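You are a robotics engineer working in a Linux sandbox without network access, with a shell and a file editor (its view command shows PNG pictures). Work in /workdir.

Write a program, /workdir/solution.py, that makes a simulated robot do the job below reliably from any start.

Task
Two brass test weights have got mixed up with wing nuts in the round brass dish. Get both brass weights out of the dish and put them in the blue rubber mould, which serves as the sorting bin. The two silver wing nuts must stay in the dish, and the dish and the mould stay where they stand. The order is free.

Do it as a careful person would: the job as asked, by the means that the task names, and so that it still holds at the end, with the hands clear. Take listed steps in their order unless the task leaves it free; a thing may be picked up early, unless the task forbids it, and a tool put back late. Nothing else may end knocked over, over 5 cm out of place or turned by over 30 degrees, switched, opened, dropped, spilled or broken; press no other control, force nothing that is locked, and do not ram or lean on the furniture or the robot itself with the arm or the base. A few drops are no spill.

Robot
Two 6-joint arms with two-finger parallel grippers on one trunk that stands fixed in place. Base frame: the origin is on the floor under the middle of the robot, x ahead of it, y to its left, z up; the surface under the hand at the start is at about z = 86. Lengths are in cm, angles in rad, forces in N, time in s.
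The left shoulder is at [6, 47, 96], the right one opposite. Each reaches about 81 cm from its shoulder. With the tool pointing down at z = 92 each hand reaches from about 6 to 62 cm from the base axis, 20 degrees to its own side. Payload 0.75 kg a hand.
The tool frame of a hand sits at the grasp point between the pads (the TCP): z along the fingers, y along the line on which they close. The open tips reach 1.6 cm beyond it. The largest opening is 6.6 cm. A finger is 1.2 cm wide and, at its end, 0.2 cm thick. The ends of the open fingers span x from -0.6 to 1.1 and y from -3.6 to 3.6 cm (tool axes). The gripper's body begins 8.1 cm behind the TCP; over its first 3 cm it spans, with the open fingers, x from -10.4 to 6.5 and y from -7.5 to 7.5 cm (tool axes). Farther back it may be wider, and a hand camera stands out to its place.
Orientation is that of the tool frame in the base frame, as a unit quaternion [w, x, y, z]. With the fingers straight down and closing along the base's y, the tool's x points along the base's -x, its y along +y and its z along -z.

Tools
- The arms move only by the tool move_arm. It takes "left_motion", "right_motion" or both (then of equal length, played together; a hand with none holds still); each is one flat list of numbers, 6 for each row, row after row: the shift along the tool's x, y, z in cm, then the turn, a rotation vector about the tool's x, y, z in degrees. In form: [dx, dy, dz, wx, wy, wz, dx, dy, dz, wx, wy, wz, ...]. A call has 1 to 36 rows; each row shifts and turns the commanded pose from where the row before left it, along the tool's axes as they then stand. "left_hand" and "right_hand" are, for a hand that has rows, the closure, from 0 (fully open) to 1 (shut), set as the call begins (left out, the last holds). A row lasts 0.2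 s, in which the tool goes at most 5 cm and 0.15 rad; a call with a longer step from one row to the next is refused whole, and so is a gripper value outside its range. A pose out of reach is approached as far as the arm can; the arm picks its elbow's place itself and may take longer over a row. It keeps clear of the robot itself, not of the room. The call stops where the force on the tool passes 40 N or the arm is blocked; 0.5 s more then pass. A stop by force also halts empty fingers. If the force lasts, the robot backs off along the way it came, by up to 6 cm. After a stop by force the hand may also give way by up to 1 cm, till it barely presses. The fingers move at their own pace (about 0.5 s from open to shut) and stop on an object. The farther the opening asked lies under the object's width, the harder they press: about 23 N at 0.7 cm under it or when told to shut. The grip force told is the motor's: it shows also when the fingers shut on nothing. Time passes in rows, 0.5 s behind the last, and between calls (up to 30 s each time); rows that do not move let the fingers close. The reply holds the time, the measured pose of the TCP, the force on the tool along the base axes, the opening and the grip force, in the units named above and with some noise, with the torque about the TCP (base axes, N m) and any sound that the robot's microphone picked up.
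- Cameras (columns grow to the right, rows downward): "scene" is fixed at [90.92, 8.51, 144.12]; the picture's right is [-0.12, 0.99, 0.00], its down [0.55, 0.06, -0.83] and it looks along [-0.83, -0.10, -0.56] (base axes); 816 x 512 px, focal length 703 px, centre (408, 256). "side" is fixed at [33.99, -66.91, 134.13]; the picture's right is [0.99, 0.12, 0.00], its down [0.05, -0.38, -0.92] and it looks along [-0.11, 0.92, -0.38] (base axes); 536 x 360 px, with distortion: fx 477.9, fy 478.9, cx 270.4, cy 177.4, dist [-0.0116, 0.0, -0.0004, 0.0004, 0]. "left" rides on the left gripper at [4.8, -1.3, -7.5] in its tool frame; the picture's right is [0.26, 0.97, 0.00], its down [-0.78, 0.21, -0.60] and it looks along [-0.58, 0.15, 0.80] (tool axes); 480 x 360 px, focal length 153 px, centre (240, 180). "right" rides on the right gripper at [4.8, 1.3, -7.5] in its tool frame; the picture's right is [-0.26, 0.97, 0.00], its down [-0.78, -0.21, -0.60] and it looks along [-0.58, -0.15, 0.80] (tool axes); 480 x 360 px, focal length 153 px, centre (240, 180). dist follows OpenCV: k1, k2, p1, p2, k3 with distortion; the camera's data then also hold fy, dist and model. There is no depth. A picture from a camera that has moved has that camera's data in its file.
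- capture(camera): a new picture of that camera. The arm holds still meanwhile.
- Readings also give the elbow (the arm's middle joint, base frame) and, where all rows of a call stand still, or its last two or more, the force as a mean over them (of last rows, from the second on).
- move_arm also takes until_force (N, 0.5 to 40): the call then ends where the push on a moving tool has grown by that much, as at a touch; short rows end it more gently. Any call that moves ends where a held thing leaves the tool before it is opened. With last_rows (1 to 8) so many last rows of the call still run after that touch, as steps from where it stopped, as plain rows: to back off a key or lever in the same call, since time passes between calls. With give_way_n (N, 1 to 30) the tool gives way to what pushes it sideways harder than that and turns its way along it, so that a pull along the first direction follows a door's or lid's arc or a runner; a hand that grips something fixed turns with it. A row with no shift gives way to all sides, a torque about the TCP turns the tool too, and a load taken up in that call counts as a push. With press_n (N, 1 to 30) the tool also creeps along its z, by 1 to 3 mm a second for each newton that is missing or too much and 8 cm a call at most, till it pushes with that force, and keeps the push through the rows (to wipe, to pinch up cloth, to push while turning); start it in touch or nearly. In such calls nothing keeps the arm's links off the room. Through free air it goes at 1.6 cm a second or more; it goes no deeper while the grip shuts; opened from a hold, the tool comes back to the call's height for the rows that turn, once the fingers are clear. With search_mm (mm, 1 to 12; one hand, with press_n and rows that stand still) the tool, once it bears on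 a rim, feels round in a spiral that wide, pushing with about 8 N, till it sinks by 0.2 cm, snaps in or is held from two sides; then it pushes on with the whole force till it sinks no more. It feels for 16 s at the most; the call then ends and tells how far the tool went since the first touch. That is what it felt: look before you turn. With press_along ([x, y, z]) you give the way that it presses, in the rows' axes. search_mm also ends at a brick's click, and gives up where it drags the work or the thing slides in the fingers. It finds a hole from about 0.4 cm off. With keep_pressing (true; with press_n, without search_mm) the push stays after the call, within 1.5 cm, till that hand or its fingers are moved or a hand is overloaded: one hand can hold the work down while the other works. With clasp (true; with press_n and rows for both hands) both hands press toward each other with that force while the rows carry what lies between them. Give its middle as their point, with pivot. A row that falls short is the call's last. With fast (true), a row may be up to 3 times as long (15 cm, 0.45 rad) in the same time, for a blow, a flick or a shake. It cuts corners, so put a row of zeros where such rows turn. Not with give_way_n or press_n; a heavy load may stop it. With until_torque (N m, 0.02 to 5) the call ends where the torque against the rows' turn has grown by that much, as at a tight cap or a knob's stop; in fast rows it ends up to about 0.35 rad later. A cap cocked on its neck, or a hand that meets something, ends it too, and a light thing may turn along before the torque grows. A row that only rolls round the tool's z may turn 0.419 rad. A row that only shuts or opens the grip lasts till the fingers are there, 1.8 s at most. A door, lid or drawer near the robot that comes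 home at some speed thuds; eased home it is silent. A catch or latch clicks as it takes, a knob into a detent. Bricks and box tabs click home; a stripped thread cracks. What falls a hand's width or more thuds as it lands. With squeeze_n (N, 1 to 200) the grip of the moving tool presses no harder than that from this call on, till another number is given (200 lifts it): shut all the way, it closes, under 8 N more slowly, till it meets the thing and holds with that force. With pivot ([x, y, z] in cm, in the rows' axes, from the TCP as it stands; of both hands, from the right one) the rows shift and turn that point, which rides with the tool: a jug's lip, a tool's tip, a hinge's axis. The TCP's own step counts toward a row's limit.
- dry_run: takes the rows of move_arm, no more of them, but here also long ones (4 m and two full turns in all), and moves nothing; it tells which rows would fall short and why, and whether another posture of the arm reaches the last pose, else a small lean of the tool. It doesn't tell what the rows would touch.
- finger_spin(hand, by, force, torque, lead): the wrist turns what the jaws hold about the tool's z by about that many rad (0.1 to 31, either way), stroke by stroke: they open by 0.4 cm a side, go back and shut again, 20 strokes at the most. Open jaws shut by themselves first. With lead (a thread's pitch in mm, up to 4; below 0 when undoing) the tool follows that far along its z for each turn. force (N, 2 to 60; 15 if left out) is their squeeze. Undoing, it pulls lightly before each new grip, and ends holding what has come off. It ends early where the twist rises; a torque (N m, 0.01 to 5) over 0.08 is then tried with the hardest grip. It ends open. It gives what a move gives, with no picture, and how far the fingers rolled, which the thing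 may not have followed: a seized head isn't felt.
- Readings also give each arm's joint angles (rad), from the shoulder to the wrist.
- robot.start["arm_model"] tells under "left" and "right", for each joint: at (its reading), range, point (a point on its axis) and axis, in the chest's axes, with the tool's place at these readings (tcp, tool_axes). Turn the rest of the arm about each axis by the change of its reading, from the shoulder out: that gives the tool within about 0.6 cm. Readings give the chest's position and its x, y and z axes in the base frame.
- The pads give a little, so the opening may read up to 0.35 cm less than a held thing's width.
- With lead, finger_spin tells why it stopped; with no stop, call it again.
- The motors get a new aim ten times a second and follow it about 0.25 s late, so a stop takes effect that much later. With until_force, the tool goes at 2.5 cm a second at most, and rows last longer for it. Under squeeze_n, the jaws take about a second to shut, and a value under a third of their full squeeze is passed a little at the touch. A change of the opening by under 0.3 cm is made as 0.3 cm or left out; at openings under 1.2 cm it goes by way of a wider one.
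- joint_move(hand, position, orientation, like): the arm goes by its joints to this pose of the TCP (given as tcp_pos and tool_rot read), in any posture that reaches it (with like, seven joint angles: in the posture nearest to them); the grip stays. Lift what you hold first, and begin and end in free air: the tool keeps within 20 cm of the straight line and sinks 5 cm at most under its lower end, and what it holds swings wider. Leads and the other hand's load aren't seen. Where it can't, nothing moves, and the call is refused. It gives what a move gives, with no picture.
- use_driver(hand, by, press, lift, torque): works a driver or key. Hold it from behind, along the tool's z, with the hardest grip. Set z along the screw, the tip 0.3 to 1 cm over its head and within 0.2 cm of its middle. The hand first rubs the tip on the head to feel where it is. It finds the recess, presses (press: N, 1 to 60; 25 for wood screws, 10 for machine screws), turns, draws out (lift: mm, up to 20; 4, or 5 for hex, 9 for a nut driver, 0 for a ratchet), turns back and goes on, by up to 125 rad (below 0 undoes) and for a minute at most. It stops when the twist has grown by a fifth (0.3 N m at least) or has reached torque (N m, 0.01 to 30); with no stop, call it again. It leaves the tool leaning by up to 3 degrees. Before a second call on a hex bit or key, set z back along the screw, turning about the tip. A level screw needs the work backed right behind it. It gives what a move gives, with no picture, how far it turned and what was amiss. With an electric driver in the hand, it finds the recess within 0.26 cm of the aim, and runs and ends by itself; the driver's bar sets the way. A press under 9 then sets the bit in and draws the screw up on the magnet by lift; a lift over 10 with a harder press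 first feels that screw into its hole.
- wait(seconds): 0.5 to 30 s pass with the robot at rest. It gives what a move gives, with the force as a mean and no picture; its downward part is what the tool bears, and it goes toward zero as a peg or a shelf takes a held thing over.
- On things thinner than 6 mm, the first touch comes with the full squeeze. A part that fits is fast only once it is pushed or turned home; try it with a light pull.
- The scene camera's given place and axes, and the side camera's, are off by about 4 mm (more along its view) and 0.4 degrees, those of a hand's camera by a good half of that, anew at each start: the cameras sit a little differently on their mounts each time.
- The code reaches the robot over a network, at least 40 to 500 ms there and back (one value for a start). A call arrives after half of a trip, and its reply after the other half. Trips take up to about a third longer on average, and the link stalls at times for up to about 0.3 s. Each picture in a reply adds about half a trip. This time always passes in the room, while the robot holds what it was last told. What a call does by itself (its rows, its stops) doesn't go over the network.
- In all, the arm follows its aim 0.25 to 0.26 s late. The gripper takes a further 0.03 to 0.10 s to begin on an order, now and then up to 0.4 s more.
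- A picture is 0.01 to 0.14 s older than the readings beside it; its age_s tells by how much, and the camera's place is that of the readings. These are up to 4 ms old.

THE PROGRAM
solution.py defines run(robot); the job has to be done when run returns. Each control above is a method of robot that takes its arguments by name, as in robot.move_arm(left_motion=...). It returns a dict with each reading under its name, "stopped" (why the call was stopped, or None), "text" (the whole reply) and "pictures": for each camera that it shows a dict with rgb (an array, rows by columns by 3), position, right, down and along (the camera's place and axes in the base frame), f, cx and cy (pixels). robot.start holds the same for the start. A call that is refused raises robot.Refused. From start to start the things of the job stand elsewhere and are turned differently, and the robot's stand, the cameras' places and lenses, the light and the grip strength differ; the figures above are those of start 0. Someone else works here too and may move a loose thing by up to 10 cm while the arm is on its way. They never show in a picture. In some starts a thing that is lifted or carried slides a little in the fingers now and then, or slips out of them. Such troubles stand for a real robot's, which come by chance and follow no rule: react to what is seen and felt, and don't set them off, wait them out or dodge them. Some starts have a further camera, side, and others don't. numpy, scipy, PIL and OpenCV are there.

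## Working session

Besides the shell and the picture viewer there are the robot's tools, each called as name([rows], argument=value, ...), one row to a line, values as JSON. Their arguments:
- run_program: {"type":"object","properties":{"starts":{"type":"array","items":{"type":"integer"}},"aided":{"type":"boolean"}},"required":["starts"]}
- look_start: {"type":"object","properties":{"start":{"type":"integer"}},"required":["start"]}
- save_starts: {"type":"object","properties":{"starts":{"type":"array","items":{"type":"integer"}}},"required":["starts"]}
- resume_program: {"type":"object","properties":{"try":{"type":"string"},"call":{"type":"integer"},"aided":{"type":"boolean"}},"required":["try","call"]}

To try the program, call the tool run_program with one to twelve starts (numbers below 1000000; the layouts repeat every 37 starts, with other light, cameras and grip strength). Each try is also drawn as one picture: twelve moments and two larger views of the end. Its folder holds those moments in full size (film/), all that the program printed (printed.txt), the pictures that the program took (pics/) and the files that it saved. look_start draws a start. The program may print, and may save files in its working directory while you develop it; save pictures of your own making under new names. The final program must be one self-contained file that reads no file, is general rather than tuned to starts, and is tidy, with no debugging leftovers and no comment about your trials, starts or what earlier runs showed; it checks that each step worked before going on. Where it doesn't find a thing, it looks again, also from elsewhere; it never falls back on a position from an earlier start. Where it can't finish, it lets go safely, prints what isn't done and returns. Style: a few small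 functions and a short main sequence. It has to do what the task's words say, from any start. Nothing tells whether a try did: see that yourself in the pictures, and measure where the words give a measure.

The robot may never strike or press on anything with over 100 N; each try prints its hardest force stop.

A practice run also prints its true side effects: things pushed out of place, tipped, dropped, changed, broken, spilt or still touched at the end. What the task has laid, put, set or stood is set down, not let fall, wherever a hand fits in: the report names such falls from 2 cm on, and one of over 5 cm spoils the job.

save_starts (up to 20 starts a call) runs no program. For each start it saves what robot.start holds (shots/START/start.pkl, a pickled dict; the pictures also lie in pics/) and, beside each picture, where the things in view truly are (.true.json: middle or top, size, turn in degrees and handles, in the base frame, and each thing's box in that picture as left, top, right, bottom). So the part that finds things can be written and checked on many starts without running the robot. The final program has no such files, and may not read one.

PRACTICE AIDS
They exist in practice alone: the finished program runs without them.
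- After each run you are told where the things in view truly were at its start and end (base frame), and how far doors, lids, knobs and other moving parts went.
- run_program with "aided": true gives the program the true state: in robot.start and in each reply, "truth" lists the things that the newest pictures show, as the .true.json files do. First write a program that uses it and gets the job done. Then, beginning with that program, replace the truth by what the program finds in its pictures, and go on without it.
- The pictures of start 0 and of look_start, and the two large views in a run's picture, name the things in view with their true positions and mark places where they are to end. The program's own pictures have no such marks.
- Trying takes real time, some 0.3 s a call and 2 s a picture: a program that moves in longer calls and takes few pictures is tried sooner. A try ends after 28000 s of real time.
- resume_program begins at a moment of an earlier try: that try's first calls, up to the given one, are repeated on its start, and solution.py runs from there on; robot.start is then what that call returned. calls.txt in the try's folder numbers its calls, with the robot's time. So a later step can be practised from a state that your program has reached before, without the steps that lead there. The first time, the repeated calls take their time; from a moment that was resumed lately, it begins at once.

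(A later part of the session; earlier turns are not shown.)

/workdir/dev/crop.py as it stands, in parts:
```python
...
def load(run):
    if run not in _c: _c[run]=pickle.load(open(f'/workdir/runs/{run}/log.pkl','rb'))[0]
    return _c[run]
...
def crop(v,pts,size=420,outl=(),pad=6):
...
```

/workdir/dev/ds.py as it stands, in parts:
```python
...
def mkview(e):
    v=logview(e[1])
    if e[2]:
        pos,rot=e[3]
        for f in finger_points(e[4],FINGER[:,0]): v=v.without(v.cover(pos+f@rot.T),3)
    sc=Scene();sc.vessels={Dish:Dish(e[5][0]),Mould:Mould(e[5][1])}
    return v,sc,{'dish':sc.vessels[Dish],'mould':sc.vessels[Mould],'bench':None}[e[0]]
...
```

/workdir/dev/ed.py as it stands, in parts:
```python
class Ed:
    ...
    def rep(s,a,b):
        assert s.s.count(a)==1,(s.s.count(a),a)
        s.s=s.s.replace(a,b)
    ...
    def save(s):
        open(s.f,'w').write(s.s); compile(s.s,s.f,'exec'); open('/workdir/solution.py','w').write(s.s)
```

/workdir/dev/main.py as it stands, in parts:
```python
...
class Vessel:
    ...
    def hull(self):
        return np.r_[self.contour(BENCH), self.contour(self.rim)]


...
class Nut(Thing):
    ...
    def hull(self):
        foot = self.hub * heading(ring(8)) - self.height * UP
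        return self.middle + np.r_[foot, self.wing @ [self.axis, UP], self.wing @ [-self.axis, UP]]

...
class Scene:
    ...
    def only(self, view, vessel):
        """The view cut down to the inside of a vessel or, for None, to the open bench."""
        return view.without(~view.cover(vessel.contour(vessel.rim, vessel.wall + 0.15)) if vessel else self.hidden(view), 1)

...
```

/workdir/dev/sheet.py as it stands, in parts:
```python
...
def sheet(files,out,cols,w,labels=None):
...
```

```bash
cd /workdir; sed -n 820,1250p dev/main.py
```

```text
        room = ndimage.distance_transform_edt(self.bare)
        gap = np.min([vessel.outside(self.cells) for vessel in self.vessels.values()], 0)
        reach = np.max([apart(self.cells, arm.shoulder) for arm in arms], 0)
        cost = (np.maximum(reach - 58, 0) / 5) ** 2 + 0.3 * np.maximum(9 - room, 0) ** 2 + 0.3 * np.maximum(7 - gap, 0) ** 2
        cost[room < 3.5] = np.inf
        dbg(f"    handover {self.cells.reshape(-1, 3)[cost.argmin()]} cost {cost.min():.1f} room {room.ravel()[cost.argmin()]:.1f} gap {gap.ravel()[cost.argmin()]:.1f}")  # DBG
        return self.cells.reshape(-1, 3)[cost.argmin()] if np.isfinite(cost.min()) else None


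# A grasp: yaw from the arm's bearing, pitch, play of the opening, depth of the fingertips, place across them, roll.
GRASP = [(-1.9, 1.9), (-0.6, 1.0), (0.6, 1.7), (0.55, 2.1), (-0.3, 1.1), (-0.6, 0.6)]
# A set-down: yaw, pitch, play, height over the floor, x and y from the mould's middle.
SET_DOWN = [(-1.6, 1.6), (-0.6, 1.0), (0.6, 1.2), (0.2, 3.5), (-4.5, 4.5), (-4.5, 4.5)]


def optimise(cost, limits, near=None):
    """The least cost within the limits, or near a point, and where it lies; each round varies the best points so far."""
    random, (low, high) = np.random.default_rng(0), np.transpose(limits)
    if near is not None:
        low, high = np.clip([near - 0.12 * (high - low), near + 0.12 * (high - low)], low, high)
    points = random.uniform(low, high, (2000, len(low)))
    for _ in range(28 if near is None else 12):
        best = points[np.argsort(cost(points))[:20]]
        parents, one, other = random.choice(best, (3, 400))
        jumps = 0.5 * (high - low) * 0.02 ** random.random((400, 1)) * random.normal(size=parents.shape)
        children = parents + (one - other) * random.random((400, 1)) + jumps * (random.random(parents.shape) < 0.3)
        points = np.r_[best, np.clip(children, low, high)]
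    return cost(points[:1])[0], points[0]


def grasp_pose(arm, weight, grasp):
    """The tool's position and rotation, and the weight's width between the fingers."""
    yaw, pitch, _, depth, across, roll = grasp.T[:len(GRASP)]
    rot = tool_rotation(arm.bearing(weight.middle) + yaw, pitch, 0 if weight.upright else roll)
    reach = rot[..., 1] @ (weight.hull() - weight.middle).T
    top = SIZES[weight.size][1] / 2 if weight.upright else 0.3
    tips = vec(across, -(reach.max(-1) + reach.min(-1)) / 2, FINGERTIP)
    return weight.middle + (top - depth)[..., None] * way_out(rot) - turned(rot, tips), rot, np.ptp(reach, axis=-1)


def set_down_pose(scene, arm, held, spot, set_down):
    """The tool's position and rotation that put a held weight at a spot on the bench or, for None, in the mould."""
    yaw, pitch, _, drop, x, y = set_down.T
    middle = scene.vessels[Mould].middle if spot is None else spot
    rot = tool_rotation(arm.bearing(middle) + yaw, pitch)
    hull = held.moved(0, rot).hull()
    foot = vec(hull[..., 0].mean(-1), hull[..., 1].mean(-1), hull[..., 2].min(-1))
    return middle + vec(x * (spot is None), y * (spot is None), drop) - foot, rot


def set_down_cost(scene, arm, held, span, spot, set_downs):
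    yaw, pitch, play, drop, x, y = set_downs.T
    pos, rot = set_down_pose(scene, arm, held, spot, set_downs)
    weight = held.moved(pos, rot)
    lean = np.arccos(np.clip(weight.axis[:, 2], -1, 1))
    others = [w.middle for w in scene.weights.values() if w.size != held.size and w not in scene.unsorted()]
    crowding = 0 if spot is not None else 4 - apart(others[0], weight.middle) if others else 2.3 - np.hypot(x, y)
    return (scene.risk(arm, pos, rot, span + play, weight, scene.vessels[Mould].middle if spot is None else spot)
            + 0.2 * yaw ** 2 + (pitch / 0.6) ** 2 - 2 * (play - 1.2) + 1.5 * drop + 8 * np.maximum(drop - 1.2, 0) ** 2
            + (np.minimum(lean, abs(lean - np.pi / 2) + 0.1) / 0.2) ** 2 + np.maximum(crowding, 0) ** 2)


def trip_cost(scene, arm, weight, spot, trips):
    """The cost of each grasp together with its set-down. A lying weight is best taken across, else by its ends."""
    grasps, set_downs = np.hsplit(trips, [len(GRASP)])
    yaw, pitch, play, depth, across, roll = grasps.T
    pos, rot, span = grasp_pose(arm, weight, grasps)
    radius, body, _ = SIZES[weight.size]
    endwise = (rot[..., 1] @ weight.axis) ** 2
    deepest, narrow = (body - 0.45, 1) if weight.upright else (radius - 0.15, 0.15 + endwise)
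    cost = (scene.risk(arm, pos, rot, span + play, weight) + 0.2 * yaw ** 2 + (pitch / 0.6) ** 2 + (roll / 0.3) ** 2
            + 2 * (1.7 - play) ** 2 + 20 * np.maximum(1.0 - play, 0) ** 2 + 2.5 * (deepest - depth) ** 2
            + 15 * np.maximum(1.1 - depth, 0) ** 2 + 30 * narrow * (across - 0.4) ** 2 + 100 * endwise * (1 - endwise) + 3 * endwise)
    for middle, facing in scene.failed_grasps:
        cost += 5 * (apart(middle, weight.middle) < 2) * np.exp(-((rot - facing) ** 2).sum((1, 2)) / 0.3)
    scene.info1 = scene.info  # DBG
    return cost + set_down_cost(scene, arm, weight.in_hand(pos, rot), span, spot, set_downs)


def plan_trip(scene, arm, weight, spot, near=None):
    cost, trip = optimise(lambda trips: trip_cost(scene, arm, weight, spot, trips), GRASP + SET_DOWN, near)
    if cost < 60: dbg(f"    trip {arm.name} to {spot} cost {cost:.1f}: {np.degrees(trip[[0, 1, 5]]).round()} {trip[2:5]} {scene.info1} -> {np.degrees(trip[6:8]).round()} {trip[8:]} {scene.info}")  # DBG
    return cost, trip


def plan_set_down(scene, arm, spot, near=None):
    cost, way = optimise(lambda ways: set_down_cost(scene, arm, arm.holding, arm.width + 0.1, spot, ways), SET_DOWN, near)
    dbg(f"    set down {arm.name} at {spot} cost {cost:.1f}: {np.degrees(way[:2]).round()} {way[2:]} {scene.info}")  # DBG
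    return cost, way


def plan_route(scene, arms, weight):
    """The arm, its trip and, where the weight is better taken anew from the bench, the spot for that."""
    routes = [(*plan_trip(scene, arm, weight, None), arm, None) for arm in arms]
    spot = scene.handover_spot(arms) if min(route[0] for route in routes) > 10 else None
    if spot is not None and apart(spot, weight.middle) > 5:
        for arm in arms:
            cost, trip = plan_trip(scene, arm, weight, spot)
            if cost < HOPELESS:
                held = weight.in_hand(*grasp_pose(arm, weight, trip)[:2])
                landed = held.moved(*set_down_pose(scene, arm, held, spot, trip[len(GRASP):])).resting(BENCH)
                routes.append((cost + 6 + min(plan_trip(scene, other, landed, None)[0] for other in arms), trip, arm, spot))
    cost, trip, arm, spot = min(routes, key=lambda route: route[0])
    dbg("    ROUTE", arm.name, spot, [round(float(r[0]), 1) for r in routes])  # DBG
    if cost > HOPELESS:
        raise Setback(f"no arm can bring the {weight.size} weight to the mould")
    return arm, trip, spot


# ---------------------------------------------------------------- the job

class Job:
    def __init__(self, robot):
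        self.robot, self.scene = robot, Scene()
        self.arms = [Arm(robot, name) for name in HANDS]
        self.cameras = [name for name in robot.start["pictures"] if name not in HANDS]
        self.clue = None  # where a weight was last seen or held

    def holder(self):
        return next((arm for arm in self.arms if arm.holding), None)

    def nearest_arm(self, point):
        return min(self.arms, key=lambda arm: apart(arm.shoulder, point))

    def take_turn(self, arm):
        for other in self.arms:
            if other is not arm:
                other.park()

    def fixed_views(self):
        self.take_turn(None)
        return [View(self.robot.capture(camera=name)["pictures"][name]) for name in self.cameras]

    def overlook(self, arm, point, side):
        """Bring the hand's camera to where it looks down on the point, from the given side."""
        self.take_turn(arm)
        if arm.width < FULL_OPENING - 0.5:
            arm.rise(BENCH + 9)
            arm.grip(FULL_OPENING)
        yaw, pitches = arm.bearing(point) + side, np.linspace(0.15, 0.5, 8)
        pos = vec(*point[:2], TALLEST - 1 if self.scene.vessel_at(point) else HIGH - 1) - 4 * heading(yaw)
        rot = tool_rotation(yaw, pitches[arm.stretch(pos, tool_rotation(yaw, pitches)) < EASY_STRETCH].min(initial=0.5))
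        arm.travel(pos, rot)
        arm.go(pos, rot, 1.5, 1.0)

    def views_of_bench(self, fixed):
        """The fixed views, then as many from the hands as are asked for."""
        yield from fixed
        for y in () if self.holder() else (0, -14, 14):
            point = WORK_MIDDLE + [0, y, 0]
            self.overlook(self.nearest_arm(point), point, 0)
            yield self.nearest_arm(point).view()

    def survey(self):
        """Find the dish and the mould, and chart the bench round them."""
        fixed = self.fixed_views()
        for kind in (Dish, Mould):
            anywhere = kind(np.r_[WORK_MIDDLE[:2], kind.turns[0]])
            found = (find_vessel(view, anywhere, WORK_RADIUS)[0] for view in self.views_of_bench(fixed))
            vessel = next(filter(None, found), self.scene.vessels.get(kind))
            if not vessel:
                raise Setback(f"the {kind.name} is not in sight")
            self.scene.update(vessel)
        self.scene.chart_anew(fixed)
        if self.clue is None:
            self.clue = self.scene.vessels[Dish].middle

    def look(self, arm, point, reach):
        """A hand picture, levelled against the vessel next to a point, and that vessel if it is seen within the reach."""
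        known = min(self.scene.vessels.values(), key=lambda vessel: vessel.outside(point))
        vessel, view = None, arm.view()
        if view.eye[2] > known.rim + 2.5:
            vessel, view = find_vessel(view, known, reach)
        if vessel:
            self.scene.update(vessel)
            arm.level = view.level
        LOG.append((known.name, {k: v for k, v in view.__dict__.items() if k in ("rgb", "f", "centre", "eye", "axes", "pivot", "level")}, arm.name, arm.pose(), arm.width, [v.pose for v in self.scene.vessels.values()]))  # DBG
        return view, vessel

    def inspect(self, arm, point, side=0.0):
        """Look for the missing weights at a point. What is seen off to the side is looked at again from above."""
        scene = self.scene
        for _ in range(3):
            expected = scene.vessel_at(point)
            point = expected.middle if expected else point
            dbg(f"  inspect {expected and expected.name} {point} {arm.name} {side} missing {scene.missing()}")  # DBG
            self.overlook(arm, point, side)
            view, vessel = self.look(arm, point, 13)
            if expected and not vessel:
                return
            if expected and apart(vessel.middle, point) > 3:
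                point = vessel.middle
                continue
            if expected:
                scene.chart(view)
                if isinstance(vessel, Dish):
                    scene.note_nuts(view)
                scene.recount(view, vessel)
            for weight in scene.strays(view, point, 14)[:1]:
                if expected or apart(weight.middle, point) > 2.5:
                    point = weight.middle
                    break
                scene.weights[weight.size] = weight
            else:
                return

    def search(self):
        """Look for the missing weights with all cameras; from other sides too, unless there is other work to do first."""
        scene = self.scene
        for side in (0.0, 0.9, -0.9):
            points = sorted((vessel.middle for vessel in scene.vessels.values()), key=lambda point: apart(point, self.clue))
            self.visit(points if scene.vessel_at(self.clue) else [self.clue] + points, side)
            for view in self.fixed_views() if scene.missing() else ():
                for vessel, levelled in [find_vessel(view, known, 3.5) for known in scene.vessels.values()]:
                    if vessel:
                        scene.update(vessel)
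                        scene.look_into(levelled, vessel)
                self.visit([weight.middle for weight in scene.strays(view, WORK_MIDDLE, WORK_RADIUS)], side)
            if scene.unsorted():
                break

    def visit(self, points, side):
        for point in points:
            if self.scene.missing():
                self.inspect(self.nearest_arm(point), point, side)

    def follow(self, arm, weight, first):
        """The weight in a new hand picture."""
        scene, inside = self.scene, self.scene.vessel_at(weight.middle)
        view, vessel = self.look(arm, weight.middle, 3.5)
        if first and vessel and isinstance(inside, Dish):
            scene.note_nuts(view)
        expected = scene.weights[weight.size]
        view = scene.only(view, scene.vessel_at(expected.middle))
        if not first and view.shows(1, expected.hull()).mean() < 0.6:
            dbg("      hidden")  # DBG
            return expected
        seen = track_weight(view, expected, 1.6 if first and not inside else 0.6, 0.1 if vessel else 0.3, 0.02 if weight.upright else 0.1)
        if seen.score < GOOD_MATCH - 0.1 or first and inside and not vessel:
            raise Setback(f"the {weight.size} weight is no longer where it was")
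        scene.weights[weight.size] = seen
        return seen

    def pick(self, arm, weight, trip, spot):
        """Come down on a weight in steps, with a look after each, and lift it."""
        self.take_turn(arm)
        self.clue = weight.middle
        arm.travel(*grasp_pose(arm, weight, trip)[:2])
        for height in (HOVER, 3.0, 1.0, 0.0):
            pos, rot, span = grasp_pose(arm, weight, trip)
            if height > 1 and abs(arm.width - span - trip[2]) > 0.3:
                arm.grip(span + trip[2])
            arm.approach(pos, rot, height)
            weight = self.follow(arm, weight, height == HOVER)
            if height == HOVER:
                trip = plan_trip(self.scene, arm, weight, spot, trip)[1]
        pos, rot, span = grasp_pose(arm, weight, trip)
        opening, miss = arm.width, arm.pose()[0] - pos
        self.scene.failed_grasps.append((weight.middle, rot))
        dbg(f"    miss {miss}")  # DBG
        if apart(miss, np.zeros(2)) > 0.6 or miss[2] > trip[3] - 0.25:
            raise Setback("the fingers did not get round the weight")
        held = weight.in_hand(*arm.pose())
        arm.grip(0)
        dbg(f"    gripped {arm.width} span {span:.2f} held {held.middle} {held.axis}")  # DBG
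        if abs(arm.width - span + 0.1) > 0.5:
            arm.grip(opening)
            raise Setback("the grip missed the weight's body")
        del self.scene.weights[weight.size], self.scene.failed_grasps[-1]
        arm.holding = held.moved(vec(0, -held.hull()[:, 1].max() / 2 - held.hull()[:, 1].min() / 2, 0))
        arm.rise(pos[2] + HOVER)

    def check_hold(self, arm, view):
        """See how the weight sits in the fingers."""
        seen = track_weight(view, arm.holding.moved(*arm.pose()), 0.4, 0.3, 0.15)
        if seen.score > GOOD_MATCH:
            arm.holding = seen.in_hand(*arm.pose())
        dbg(f"    hold {arm.holding.middle} {arm.holding.axis} width {arm.width}")  # DBG

    def put(self, arm, spot):
        """Lower the held weight in steps to a spot on the bench or, for None, into the mould, and let go."""
        scene = self.scene
        self.take_turn(arm)
        cost, way = plan_set_down(scene, arm, spot)
        if spot is None and cost > HOPELESS / 2:
            spot = scene.handover_spot(self.arms)
            cost, way = plan_set_down(scene, arm, spot)
        if cost > HOPELESS:
            raise Setback("there is no place to set the weight down")
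        arm.travel(*set_down_pose(scene, arm, arm.holding, spot, way))
        for height in (HOVER, 3.0, 1.0, 0.0):
            arm.approach(*set_down_pose(scene, arm, arm.holding, spot, way), height)
            view, vessel = self.look(arm, scene.vessels[Mould].middle if spot is None else spot, 3.5) if height else (arm.view(), True)
            if spot is None and not vessel and height > 1:
                raise Setback("the mould is no longer where it was")
            self.check_hold(arm, view)
            if height > 1:
                way = plan_set_down(scene, arm, spot, way)[1]
        weight = arm.holding.moved(*arm.pose())
        fall = weight.hull()[:, 2].min() - scene.floor_at(weight.middle)
        dbg(f"    release at {weight.middle} {weight.axis} fall {fall:.2f}")  # DBG
        if fall > way[3] + 1.0 or spot is None and scene.vessels[Mould].outside(weight.middle) > -1.2:
            raise Setback("the weight did not get down to its place")
        arm.grip(arm.width + 0.1 + way[2])
        arm.rise(arm.pose()[0][2] + HOVER)
        if spot is None:
            scene.weights[weight.size] = weight.resting(Mould.floor)
        self.clue = weight.middle
        self.inspect(arm, weight.middle)

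    def sort_weights(self):
        """Carry weights till none is found outside the mould."""
        for _ in range(ATTEMPTS):
            arm, spot = self.holder(), None
            if not arm:
                self.search()
                if not self.scene.unsorted():
                    return
                weight = max(self.scene.unsorted(), key=lambda w: (not self.scene.vessel_at(w.middle), w.score))
                dbg(f"TRIP {weight.size} {weight.middle} {weight.axis}")  # DBG
                arm, trip, spot = plan_route(self.scene, self.arms, weight)
                self.pick(arm, weight, trip, spot)
            self.put(arm, spot)

    def back_off(self):
        """Lift the hands clear and forget what may have changed."""
        for arm in self.arms:
            if not arm.parked:
                self.clue = arm.pose()[0]
                with suppress(Setback):
                    arm.rise(arm.safe_height(arm.pose()[1]))
        if not self.holder():
            self.scene.weights = {}

    def let_go(self, arm):
        """Stand a weight that can't be brought home on the bench, or else lower it where it is till it rests."""
        with suppress(Setback):
            self.put(arm, self.scene.handover_spot(self.arms))
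        if arm.holding:
            pos, rot = arm.pose()
            drop = arm.holding.moved(pos, rot).hull()[:, 2].min() - self.scene.floor_at(pos)
            with suppress(Setback):
                arm.go(pos - drop * UP, rot, 0.5, 0.5)
            arm.grip(arm.width + 1.0)

    def finish(self):
        with suppress(Setback):
            if self.holder():
                self.let_go(self.holder())
        for arm in self.arms:
            with suppress(Setback):
                arm.park()
        left = self.scene.missing() + [weight.size for weight in self.scene.unsorted()]
        print(f"Not seen in the mould: the {' and the '.join(left)} weight." if left else "Both weights are in the mould.")


def run(robot):
    job = Job(robot)
    for _ in range(ATTEMPTS):
        try:
            job.survey()
            job.sort_weights()
            break
        except (Setback, robot.Refused) as setback:
            print(f"Looking again: {setback}.")
            dbg("SETBACK", setback)  # DBG
            job.back_off()
    job.finish()


_run = run  # DBG
def run(robot):  # DBG
    try: _run(robot)  # DBG
    finally: pickle.dump((LOG, MOVES), open("log.pkl", "wb")); open("dbg.txt", "w").write("\n".join(TEXT) + "\n")  # DBG
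```

```bash
cd /workdir/dev; cat t26.py; cat ed.py; cat ds2.py; ls; ls ..; ls ../runs 2>/dev/null | tail -40
```

```text
from ds import *
import main,time
from multiprocessing import Pool
main.GOOD_MATCH=0.3
items=[it for it in pickle.load(open('ds.pkl','rb')) if it[1][0]=='dish' and it[1][2]]
def one(it):
    name,e,labs=it
    v,sc,ves=mkview(e);u=sc.only(v,ves)
    N=find_things(u,[Nut(k,UP,heading(0)) for k in 'abc'],disc(ves.middle,5.7,.33),ves.floor)
    return name,N,ves
t=time.time();R=Pool(2).map(one,items);print((time.time()-t)*2/len(R))
last=None
for name,N,ves in R:
    if name.split(':')[0]!=last: print('\n'+name,end=' ')
    last=name.split(':')[0]
    print('|',' '.join(f"{(n.middle-ves.middle)[0]:.0f},{(n.middle-ves.middle)[1]:.0f}:{np.degrees(np.arctan(n.axis[1]/n.axis[0])):.0f}/{n.score*100:.0f}" for n in sorted(N,key=lambda n:n.middle[1])),end=' ')
class Ed:
    def __init__(s,f='/workdir/dev/main.py'): s.f=f; s.s=open(f).read()
    def rep(s,a,b):
        assert s.s.count(a)==1,(s.s.count(a),a)
        s.s=s.s.replace(a,b)
    def between(s,a,b,new):
        assert s.s.count(a)==1,(s.s.count(a),a)
        i=s.s.index(a);j=s.s.index(b,i) if b else len(s.s)
        s.s=s.s[:i]+new+s.s[j:]
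    def save(s):
        open(s.f,'w').write(s.s); compile(s.s,s.f,'exec'); open('/workdir/solution.py','w').write(s.s)
from ds import *
items=[it for it in pickle.load(open('ds.pkl','rb')) if not it[0].startswith('016')]
def add(run,idx,labs):
    for i in idx:
        e=load(run)[i];v,sc,ves=mkview(e);out=[]
        for size,off,ax in labs:
            r,b,h=SIZES[size];ax=unit(np.array(ax,float))
            w=Weight(size,ves.middle+vec(*off,r if ax[2]<.5 else b/2),ax)
            u=sc.only(v,ves);ps=pairs(w.middle+grid(*[np.arange(-.4,.41,.1)]*2,[0]),ax[None]);s=u.match(w.outline(ps,u.eye),1.0,0.6)
            out.append((size,ps[s.argmax(),:3],ax));print(run,i,e[0],size,round(s.max(),2),(ps[s.argmax(),:3]-w.middle)[:2],end=' | ')
        print();items.append((f'{run}:{i}',e,out))
L44=('large',(-3.97,2.1),(0.1,1,0))
add('016_start44',[15,17],[L44,('small',(2.6,1.85),UP)])
add('016_start44',[21,23],[L44,('small',(-.42,-.75),(-.25,-.96,0))])
add('016_start44',[32,34,35],[L44])
add('016_start44',[30,40,43],[('small',(-1.43,-.04),(.55,-.83,0))])
L39=('large',(-2.3,3.1),(0.78,-.62,0))
add('016_start39',[5,6],[L39,('small',(2.7,2.1),UP)])
add('016_start39',[20,21,22,24,25,26],[L39])
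for s in (6,9,13,33,35,27,12,47,32,21):
    e=load(f'016_start{s}')[0];v,sc,ves=mkview(e);sc.look_into(v,ves)
    items.append((f'016_start{s}:0',e,[(w.size,w.middle,w.axis) for w in sc.weights.values()]));print(s,len(sc.weights),end='; ')
    e=load(f'016_start{s}')[-1];v,sc,ves=mkview(e);sc.look_into(v,ves)
    items.append((f'016_start{s}:-1',e,[(w.size,w.middle,w.axis) for w in sc.weights.values()]));print(len(sc.weights))
pickle.dump(items,open('ds.pkl','wb'))
a.png
b.png
collect1.py
crop.py
data.py
ds.pkl
ds.py
ds2.py
ed.py
exp1.py
fit0.py
harness_data.py
lag.py
layouts.py
lead.py
main.py
main_v1.py
main_v2.py
main_v3.py
mv.py
perc.py
rep.py
sheet.py
slides.py
slips.py
summ.py
t1.py
t10.py
t11.py
t12.py
t13.py
t14.py
t2.py
t20.py
t21.py
t22.py
t23.py
t24.py
t25.py
t26.py
t3.py
t4.py
t5.py
t6.py
t7.py
t8.py
t9.py
util.py
v1.py
v2.py
v3.py
v4.py
v5.py
v6.py
v7.py
v8.py
v9.py
dev
pics
runs
shots
solution.py
start0
011_start7
012_start7
013_start0
013_start1
013_start10
013_start3
013_start7
014_start16
014_start19
014_start22
014_start24
014_start25
014_start26
014_start29
014_start32
015_start32
016_start12
016_start13
016_start21
016_start27
016_start32
016_start33
016_start35
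016_start39
016_start44
016_start47
016_start6
016_start9
017_start21
017_start24
017_start29
017_start3
018_start4
018_start5
019_start10
019_start11
019_start14
019_start17
019_start18
019_start8
```

```bash
cd /workdir/dev; cat harness_data.py; cat rep.py; cat crop.py; cat t14.py; cat t8.py
```

```text
def topple(job, rnd, where):
    sc = job.scene
    for size in list(sc.weights):
        try:
            weight = sc.weights[size]
            spot = sc.handover_spot(job.arms)
            cost, trip, arm = min([(*plan_trip(sc, a, weight, spot), a) for a in job.arms], key=lambda r: r[0])
            job.pick(arm, weight, trip, spot)
            pos, rot = arm.pose()
            place = where.pop(0)
            goal = {"dish": 0.6 * sc.vessels[Dish].middle + 0.4 * weight.middle, "mould": sc.vessels[Mould].middle, "bench": spot}[place]
            rot = tool_rotation(arm.bearing(goal) + rnd.uniform(-0.9, 0.9), trip[1] + 0.25)
            rot = Rotation.from_rotvec(rot[:, 0] * rnd.choice([-0.5, 0.5])).as_matrix() @ rot
            arm.rise(97)
            arm.go(vec(*goal[:2], 97), rot, 1.5, 1.0)
            arm.go(vec(*goal[:2], {"dish": 92.5, "mould": 93.5, "bench": 91}[place]), rot, 1.0, 1.0)
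            arm.grip(arm.width + 1.5)
            arm.rise(99)
        except Setback as s:
            print("harness:", s)
            arm.rise(99)


def run(robot):
    job = Job(robot)
    rnd = np.random.default_rng(int(abs(robot.start["left_tcp_pos"][0] * 100 + robot.start["right_tcp_pos"][1] * 1000)))
    job.survey()
    job.search()
    sc = job.scene
    topple(job, rnd, ["dish", rnd.choice(["dish", "dish", "mould", "bench"])][::rnd.choice([1, -1])])
    data = []
    job.take_turn(None)
    truth = {}
    def keep(view, name, arm):
        data.append((name, {k: v for k, v in view.__dict__.items() if k in ("rgb", "f", "centre", "eye", "axes", "pivot", "level")}, arm and arm.name, arm and arm.pose(), arm and arm.width, [v.pose for v in sc.vessels.values()]))
    capture = robot.capture
    class Spy:
        def __getattr__(self, k): return getattr(robot, k)
        def capture(self, camera):
            r = capture(camera=camera)
            truth.update({t["name"]: t for t in r["truth"] if "weight" in t["name"] or "dish" in t["name"] or "mould" in t["name"]})
            return r
    job.robot = Spy()
    for a in job.arms: a.robot = job.robot
    for view in job.fixed_views():
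        for known in list(sc.vessels.values()):
            vessel, lv = find_vessel(view, known, 6)
            if vessel:
                sc.update(vessel)
                keep(lv, known.name, None)
    for known in list(sc.vessels.values()):
        arm = job.nearest_arm(known.middle)
        for side in (0, 0.5, -0.5, 0.9, -0.9) if known.name == "dish" else (0,):
            job.overlook(arm, known.middle, side)
            view, vessel = job.look(arm, known.middle, 4)
            if vessel: keep(view, known.name, arm)
    for name, t in list(truth.items()):
        if "weight" in name:
            c = np.array(t["centre"], float)
            arm = job.nearest_arm(c)
            job.take_turn(arm)
            for k in range(3):
                rot = tool_rotation(arm.bearing(c) + rnd.uniform(-1.2, 1.2), rnd.uniform(0, 0.5))
                with suppress(Setback):
                    arm.travel(c, rot)
                    arm.grip(4.0)
                    arm.go(vec(*c[:2], (98, 95, 94.5)[k]), rot, 1.0, 1.0)
                    view, vessel = job.look(arm, c, 4)
                    if vessel or not sc.vessel_at(c): keep(view, sc.vessel_at(c).name if sc.vessel_at(c) else "bench", arm)
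    print([t for n, t in truth.items() if "weight" in n])
    pickle.dump((data, truth), open("data.pkl", "wb"))
import sys,glob,re
pat=re.compile(r'ROUTE|SETBACK|STOP|release|gripped|inspect' if '-v' in sys.argv else r'SETBACK|STOP')
for d in sorted(glob.glob(f'/workdir/runs/{sys.argv[1]}_start*'),key=lambda s:int(s.split('start')[1])):
    try: L=open(d+'/dbg.txt').read().split('\n')
    except Exception: print(d,'no dbg');continue
    print(d.split('/')[-1],'trips',sum(l.startswith('TRIP') for l in L),'inspects',sum('inspect' in l for l in L),'falls',[l.split()[-1] for l in L if 'release' in l],'routes',[l.split('[')[-1][:-1] for l in L if 'ROUTE' in l][:5])
    for l in L:
        if pat.search(l): print('    ',l.strip()[:170])
# crops of logged looks round their vessel
import sys,pickle,numpy as np,cv2
sys.path.insert(0,'/workdir/dev')
from main import *
from sheet import sheet
def logview(d):
    v=View({'rgb':d['rgb'],'f':d['f'],'cx':d['centre'].real+.5,'cy':d['centre'].imag+.5,'position':d['eye'],'right':d['axes'][0],'down':d['axes'][1],'along':d['axes'][2]})
    v.pivot,v.level=d['pivot'],d['level'];return v
_c={}
def load(run):
    if run not in _c: _c[run]=pickle.load(open(f'/workdir/runs/{run}/log.pkl','rb'))[0]
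    return _c[run]
def entry(run,i):
    e=load(run)[i];v=logview(e[1]);ves=Dish(e[5][0]) if e[0]=='dish' else Mould(e[5][1])
    pos,rot=e[3]
    for f in finger_points(e[4],FINGER[:,0]): v=v.without(v.cover(pos+f@rot.T),3)
    return v,ves,e
def crop(v,pts,size=420,outl=(),pad=6):
    px=v.project(pts);x0,x1,y0,y1=px.real.min()-pad,px.real.max()+pad,px.imag.min()-pad,px.imag.max()+pad
    x0,y0=max(x0,0),max(y0,0);x1,y1=min(x1,v.rgb.shape[1]),min(y1,v.rgb.shape[0])
    s=max(x1-x0,y1-y0);k=size/s
    M=np.array([[k,0,-k*x0],[0,k,-k*y0]])
    im=cv2.warpAffine(v.rgb[:,:,::-1].copy(),M,(size,size),flags=cv2.INTER_CUBIC)
    for o,col in outl:
        p,n,l=v.trace(o)
        for q,w in zip(p.ravel(),l.ravel()):
            if w>0: cv2.circle(im,(int(k*(q.real-x0)),int(k*(q.imag-y0))),1,col,-1)
    return im
def wout(w,v,col=(0,0,255)): return w.outline(np.r_[w.middle,w.axis][None],v.eye),col
if __name__=='__main__':
    ims=[];L=[]
    for a in sys.argv[2:]:
        run,idx=a.split(':')
        for i in map(int,idx.split(',')):
            v,ves,e=entry(run,i);ims.append(crop(v,ves.hull()));L.append(f'{run} {i}')
    sheet(ims,'/workdir/dev/a.png',int(sys.argv[1]),420,L)
from t8 import *
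import re
from multiprocessing import Pool
def one(s):
    sc,arms=scene_of(s,('scene',));o=f'{s:2d}'
    for k in ('large','small'):
        TEXT.clear()
        try: arm,trip,spot=plan_route(sc,arms,sc.weights[k])
        except Setback as e: o+=str(e);continue
        def info(): 
            c=trip_cost(sc,arm,sc.weights[k],spot,trip[None])[0]
            return f" {arm.name[0]} {c:4.1f} d{trip[3]:.1f} a{trip[4]:.2f} p{trip[2]:.1f} "+' '.join('g%s t%s'%re.match(r'gap (\S+) tall (\S+)',i).groups() for i in (sc.info1,sc.info))
        o+=' |'+info()
        if spot is not None:
            o+=f' via {spot[:2]} '+[t for t in TEXT if 'handover' in t][0].split('room')[1][:5]
            w=Weight(k,spot+SIZES[k][1]/2*UP,UP);sc.weights[k]=w;arm,trip,spot=plan_route(sc,arms,w);o+=info()
        pos,rot,span=grasp_pose(arm,sc.weights[k],trip);held=sc.weights[k].in_hand(pos,rot)
        w=held.moved(*set_down_pose(sc,arm,held,None,trip[6:]));sc.weights[k]=Weight(k,np.r_[w.middle[:2],86.5+SIZES[k][1]/2],UP)
    return o
if __name__=='__main__': print(*Pool(2).map(one,range(37)),sep='\n')
from v7 import *
import main as M, time
class Fake:
    def __init__(s,st): s.start=st
def scene_of(s,cams=('scene','side')):
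    st=start(s);T=truth(s);sc=Scene();arms=[Arm(Fake(st),n) for n in HANDS]
    W={k:np.array(T[n][0]['centre'][:2]) for k,n in(('large','large test weight'),('small','middle test weight'))}
    for v in vessels(s): sc.update(v)
    y=np.radians(T['large test weight'][0]['yaw'])
    sc.nuts=np.array([np.r_[n['centre'][:2],87.5]+k*heading(y) for n in T['wing nut'] for k in np.linspace(-1.5,1.5,7)])
    sc.weights={k:Weight(k,np.r_[W[k],86.4+SIZES[k][1]/2],UP) for k in W}
    sc.chart_anew([View(st['pictures'][n]) for n in cams if n in st['pictures']])
    return sc,arms
if __name__=='__main__':
  for s in map(int,sys.argv[1:]):
    sc,arms=scene_of(s)
    for k in ('large','small'):
        t=time.time();TEXT.clear()
        try: arm,trip,spot=plan_route(sc,arms,sc.weights[k])
        except Setback as e: print(e)
        print(s,k,f'{time.time()-t:.1f}s');print(*TEXT,sep='\n')
        if spot is not None:
            w=Weight(k,spot+SIZES[k][1]/2*UP,UP);sc.weights[k]=w;arm,trip,spot=plan_route(sc,arms,w)
        pos,rot,span=grasp_pose(arm,sc.weights[k],trip);held=sc.weights[k].in_hand(pos,rot)
        w=held.moved(*set_down_pose(sc,arm,held,None,trip[6:]));sc.weights[k]=Weight(k,np.r_[w.middle[:2],86.5+SIZES[k][1]/2],UP)
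```

```bash
cd /workdir/dev; cat ds.py; cat sheet.py; cat > t27.py <<'E'
from ds import *
import main
items=[it for it in pickle.load(open('ds.pkl','rb')) if it[1][0]=='dish' and it[1][2] and it[0].endswith(':0')]
ims=[];L=[]
for name,e,labs in items:
    v,sc,ves=mkview(e);u=sc.only(v,ves)
    rgb=v.rgb.astype(float);m=u.clear>0.5
    ratio=(rgb[...,2]+1)/(rgb[...,0]+1)
    print(name,np.percentile(ratio[m],[10,50,80,90,95,98,99.5]).round(2))
    if 'start12' in name or 'start9:' in name or 'start13' in name:
        ims.append(crop(v,ves.hull()));L.append(name)
        w=copy.copy(v);w.rgb=np.uint8(v.rgb*(0.3+0.7*v.masks['silver'][...,None]));ims.append(crop(w,ves.hull()));L.append('silver')
sheet(ims,'a.png',4,420,L)
E
python3 t27.py
```

```text
# labelled views of toppled weights
from crop import *
import glob,os
def mkview(e):
    v=logview(e[1])
    if e[2]:
        pos,rot=e[3]
        for f in finger_points(e[4],FINGER[:,0]): v=v.without(v.cover(pos+f@rot.T),3)
    sc=Scene();sc.vessels={Dish:Dish(e[5][0]),Mould:Mould(e[5][1])}
    return v,sc,{'dish':sc.vessels[Dish],'mould':sc.vessels[Mould],'bench':None}[e[0]]
if __name__=='__main__':
    items=[];ims=[];L=[]
    for d in sorted(glob.glob('/workdir/runs/01[89]*')):
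        data,truth=pickle.load(open(d+'/data.pkl','rb'))
        dish=np.array(truth['brass dish']['centre'])
        ws={'large':truth['large test weight'],'small':truth['middle test weight']}
        views=[(e,)+mkview(e) for e in data]
        lab={id(e):[] for e in data}
        for size,t in ws.items():
            c=np.array(t['centre'],float);r,b,h=SIZES[size]
            where='dish' if apart(c,dish)<6.8 else 'bench'
            vs=[x for x in views if x[0][0]==where]
            axes=heading(ring(72)) if t['tilt']>45 else UP[None]
            tot=0;per=[]
            offs=grid(*[np.arange(-.4,.41,.1)]*2,[0]) if where=='dish' else grid(*[np.arange(-1.5,1.51,.15)]*2,[-.3,0,.3])
            for e,v,sc,ves in vs:
                cc=c+((ves.middle-dish)*[1,1,0] if ves else 0)
                u=sc.only(v,ves);w=Weight(size,cc,UP)
                s=np.array([u.match(w.outline(pairs(cc+offs-a*(h-b)/2,a[None]),u.eye),1.0,0.6) for a in axes])
                per.append((cc,s))
                if e[2]: tot=tot+s.max(1)
            k=np.argmax(tot);a=axes[k]
            print(d[-12:],size,where,t['yaw'],np.degrees(np.arctan2(a[1],a[0])).round(),np.round([s[k].max() for _,s in per],2))
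            for (e,v,sc,ves),(cc,s) in zip(vs,per):
                w=Weight(size,cc+offs[s[k].argmax()]-a*(h-b)/2,a);lab[id(e)].append((size,w.middle,w.axis))
            for (e,v,sc,ves) in vs[-3:-1]:
                w=Weight(*lab[id(e)][-1]);ims.append(crop(v,w.hull(),210,[wout(w,v)],14));L.append(d[-7:]+size)
        items+=[(d[-11:]+':%d'%i,e,lab[id(e)]) for i,e in enumerate(data)]
    pickle.dump(items,open('ds.pkl','wb'))
    sheet(ims,'/workdir/dev/a.png',8,210,L)
import sys,cv2,numpy as np
def sheet(files,out,cols,w,labels=None):
    ims=[]
    for i,f in enumerate(files):
        im=cv2.imread(f) if isinstance(f,str) else f
        h=int(im.shape[0]*w/im.shape[1]); im=cv2.resize(im,(w,h),interpolation=cv2.INTER_AREA if w<im.shape[1] else cv2.INTER_CUBIC)
        l=labels[i] if labels else (f[-28:] if isinstance(f,str) else str(i))
        cv2.putText(im,str(l),(3,14),0,0.5,(0,0,0),3);cv2.putText(im,str(l),(3,14),0,0.5,(0,255,255),1)
        ims.append(im)
    H=max(i.shape[0] for i in ims)
    ims=[np.pad(i,((0,H-i.shape[0]),(0,0),(0,0))) for i in ims]
    while len(ims)%cols: ims.append(np.zeros_like(ims[0]))
    cv2.imwrite(out,np.vstack([np.hstack(ims[i:i+cols]) for i in range(0,len(ims),cols)]))
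if __name__=='__main__':
    sheet(sys.argv[4:],sys.argv[1],int(sys.argv[2]),int(sys.argv[3]))
016_start6:0 [0.15 0.48 0.68 0.75 0.79 0.94 1.07]
016_start9:0 [0.15 0.49 0.6  0.67 0.71 0.97 1.09]
016_start13:0 [0.19 0.54 0.72 0.77 0.81 1.   1.14]
016_start33:0 [0.21 0.52 0.6  0.64 0.68 1.02 1.19]
016_start35:0 [0.2  0.5  0.59 0.62 0.69 0.96 1.11]
016_start27:0 [0.18 0.54 0.79 0.86 0.91 0.96 1.  ]
016_start12:0 [0.11 0.37 0.57 0.62 0.66 0.72 0.83]
016_start47:0 [0.17 0.5  0.7  0.76 0.82 0.98 1.02]
016_start32:0 [0.19 0.63 0.95 0.99 1.01 1.03 1.04]
016_start21:0 [0.14 0.45 0.67 0.74 0.82 0.91 0.99]
```

View /workdir/dev/a.png

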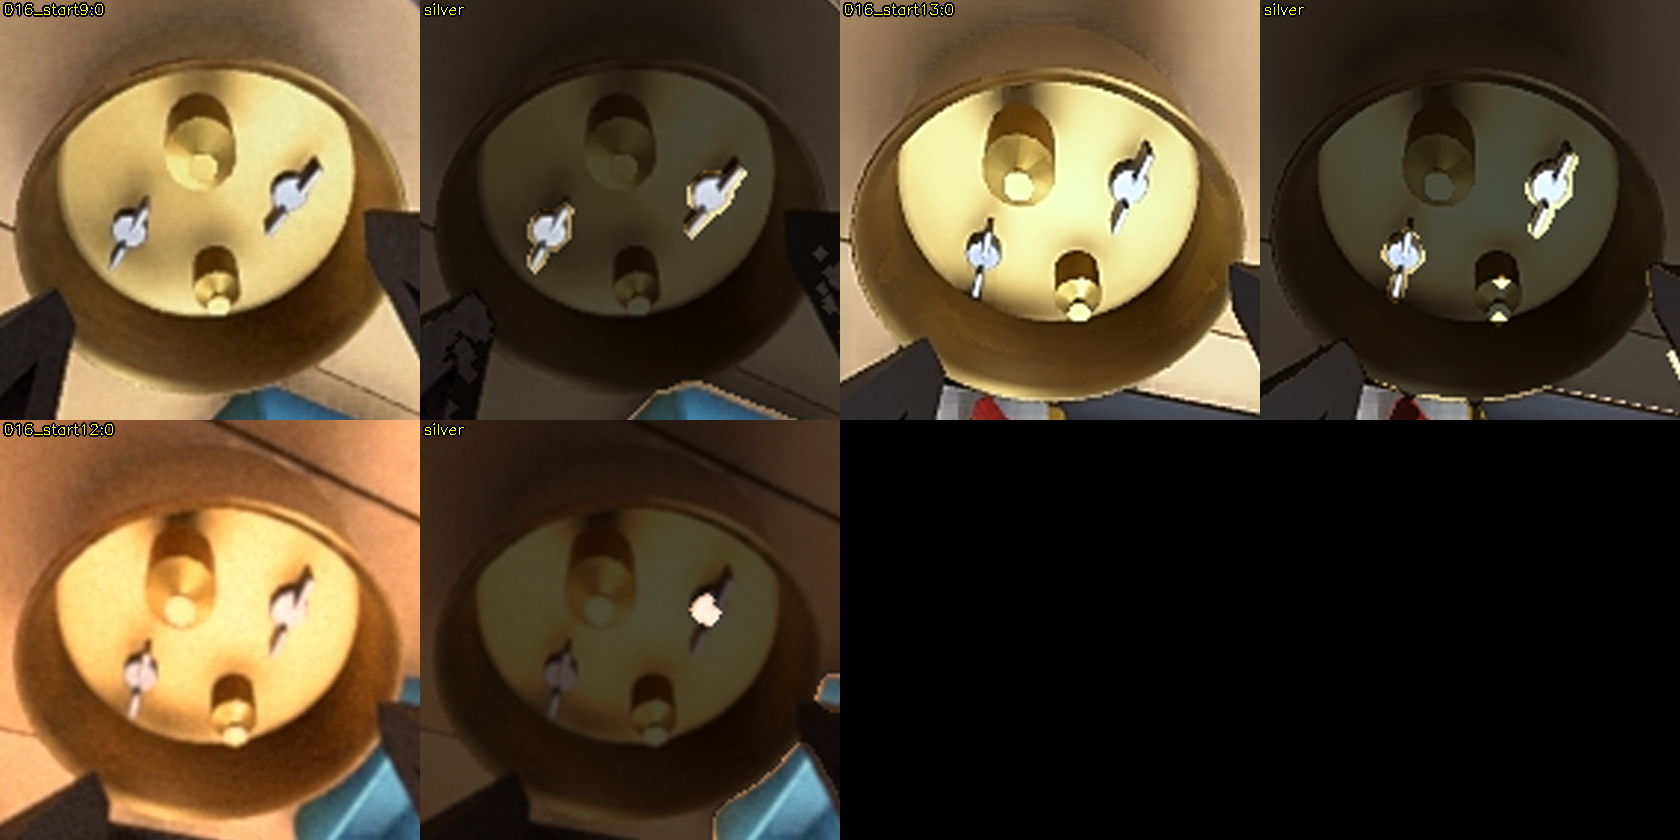

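```bash
cd /workdir/dev; python3 - <<'E'
from ed import Ed
e=Ed()
e.rep('''        red, _, blue = cv2.split(smooth)
''','''        red, _, blue = cv2.split(smooth)
        bluer_than_around = np.clip(1.15 * cv2.blur(blue, (25, 25)) / cv2.blur(red + 0.01, (25, 25)), 0.6, 0.85)
''')
e.rep('rgb[..., 2] > 0.85 * rgb[..., 0]','rgb[..., 2] > bluer_than_around * rgb[..., 0]')
e.save()
E
python3 t27.py >/dev/null; python3 t26.py
```

```text
0.4134645559349839

/018_start4:4 | 2,-3:-1/56 5,2:-62/36 -3,2:1/84 | 3,-3:0/65 5,2:-60/42 -3,2:2/88 | 3,-2:45/50 -3,2:2/64 | 3,-3:-6/72 -3,2:2/85 2,4:-22/51 | 3,-2:43/46 5,-2:80/54 -3,2:0/56 | 3,-3:-6/80 -3,2:2/68 | 3,-3:-4/52 4,2:-59/43 1,4:-21/31 | 3,-3:-3/63 -3,2:4/81 4,3:-43/50 
/018_start5:3 | 2,-3:-3/68 -3,-2:58/52 4,2:-60/56 | 2,-3:-15/86 4,3:-41/55 -3,4:24/78 | 2,-3:-7/69 -3,4:38/61 -1,5:-4/45 | 2,-3:-4/77 -5,2:66/75 -3,5:24/75 | 5,-1:81/40 -0,3:46/40 -3,4:39/46 | 2,-3:-5/94 -4,-2:39/47 -3,4:39/82 | -5,0:78/53 -3,4:37/71 | 2,-3:-2/74 -3,-2:60/32 0,3:40/39 | 2,-3:-18/41 -3,-1:62/31 -5,-0:57/47 | -3,-2:59/48 -2,1:36/49 0,3:38/39 | 2,-3:-4/71 5,2:-63/55 -4,4:26/72 
019_start10:4 | 5,-2:79/38 5,1:-78/44 -3,2:2/70 | 3,-2:2/68 -3,2:2/81 -3,4:22/54 | 5,-1:83/35 -3,2:3/60 | 2,-2:2/69 -3,2:2/85 -3,4:22/52 | 0,-5:18/42 | -3,2:4/59 | 3,-2:-1/47 -3,2:2/50 | -1,-0:39/36 3,2:-62/39 -3,2:-1/47 
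019_start11:4 | 3,-3:1/58 5,2:-62/43 -2,2:0/76 | 3,-3:1/70 -3,2:1/93 -5,3:56/51 | 2,-3:-8/74 -3,2:-1/61 | 3,-3:-2/82 -2,2:1/79 -5,3:56/49 | -3,-5:-23/40 2,-3:-0/41 -2,3:0/61 | 3,-2:-0/88 -5,2:61/45 -2,2:1/93 | 2,-3:-0/73 -2,3:-2/65 | 2,-3:1/69 -2,2:-1/74 | 3,-3:0/51 5,-2:78/35 -2,3:-1/95 | 3,-2:-3/78 5,1:-64/39 -2,2:-1/92 | 2,-3:1/68 0,0:-19/39 -3,3:-2/84 
019_start14:4 | 3,-3:0/70 -4,2:-35/45 -2,4:-36/80 | 3,-2:-0/83 -2,4:-37/74 2,4:-23/42 | -4,-1:2/32 -2,4:-37/96 | 3,-3:-1/90 -2,4:-37/74 1,5:-16/33 | -5,-0:-19/43 -2,2:-62/40 -2,4:-38/85 | 3,-3:0/109 -2,4:-38/87 | 3,-3:-3/82 -2,4:-37/116 | 2,-2:1/80 -2,3:-35/31 | -3,-5:-17/36 2,-3:-3/61 -3,4:-40/77 | 2,-2:2/62 -3,4:-35/89 | 2,1:44/34 -1,2:16/33 -2,4:-41/76 
019_start17:4 | 2,-3:-5/63 5,1:-65/43 -3,3:61/54 | 2,-3:-2/71 5,2:-63/57 -3,3:61/56 | -1,-6:-0/39 2,-3:-5/44 -3,3:61/72 | 2,-3:1/67 -5,2:62/55 -3,3:64/62 | -2,-5:-3/59 2,-3:-4/53 -3,3:58/45 | 2,-3:-0/69 5,2:-63/58 -3,3:65/63 | 2,-3:-4/75 -3,3:63/72 -4,3:45/36 | 2,-3:-3/73 -3,3:61/52 2,4:-21/47 
019_start18:4 | 3,-2:-44/62 5,1:-64/54 -2,3:-3/84 | 3,-2:-42/67 6,-0:-80/60 -2,3:-3/88 | 3,-2:-43/50 5,-1:82/48 -2,3:-4/69 | 3,-2:-40/72 -5,2:61/66 -2,3:-2/86 | 5,-2:78/49 0,-1:-18/42 -2,3:-3/48 | 4,-2:-42/70 -2,3:-4/92 -4,4:40/38 | 3,-2:-46/59 5,-1:82/51 -2,3:-4/97 | 3,-2:-40/53 -5,1:61/50 0,4:0/55 
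/019_start8:4 | 3,-2:3/63 -3,2:3/87 -5,3:44/55 | 3,-2:1/80 -5,1:57/43 -3,2:5/90 | 3,-2:1/63 3,1:78/35 -3,2:2/55 | 3,-2:-1/87 -3,2:4/95 -4,3:41/39 | -2,-6:-5/32 3,-2:15/57 -3,2:1/43 | 3,-2:5/98 -3,2:2/98 | 3,-2:4/79 -3,2:4/110 | 3,-2:3/99 -5,1:77/44 -3,2:4/96 
016_start44:15 | 2,-3:-6/53 5,2:-81/33 -3,3:-73/32 | 2,-3:-3/82 1,4:38/56 | 2,-3:61/77 -3,2:84/31 | 2,-3:61/91 -4,1:-74/40 1,4:37/53 | 2,-3:59/71 | 2,-3:59/69 3,3:-42/50 1,4:27/61 | 4,2:-78/39 3,3:-58/41 1,4:26/59 
016_start39:5 | 2,-2:-4/60 -1,5:-14/65 | 3,-2:1/76 -1,5:2/46 | 3,-2:2/57 4,3:-48/45 -1,5:-18/55 | 3,-2:2/60 -1,5:-18/48 | 3,-2:-4/62 -1,5:-14/63 | 3,-2:0/64 5,2:-66/36 -1,5:-19/61 | 3,-2:-2/69 1,4:-23/34 -1,5:-23/52 | 2,-2:-4/63 -1,5:-21/56 
016_start6:0 | 5,1:-80/59 -2,3:-4/86 -3,5:20/45 
016_start9:0 | 2,-3:-2/58 5,1:-78/55 -2,3:-3/86 
016_start13:0 | -2,3:-3/77 3,4:-40/55 1,5:-20/40 
016_start33:0 | 3,-2:-1/71 5,1:-78/50 -3,2:1/92 
016_start35:0 | 2,-3:-5/58 5,1:-80/51 -2,3:-4/83 
016_start27:0 | -4,-4:19/49 2,-3:-1/58 -2,2:-1/77 
016_start12:0 | 3,-2:-1/48 -4,-1:1/43 -3,2:1/68 
016_start47:0 | 2,-2:-3/52 5,-0:-83/52 -3,2:1/77 
016_start32:0 | 5,1:-80/46 -3,2:1/73 -2,5:9/39 
016_start21:0 | 3,-2:0/61 5,-2:78/60 -2,2:-1/90 
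```

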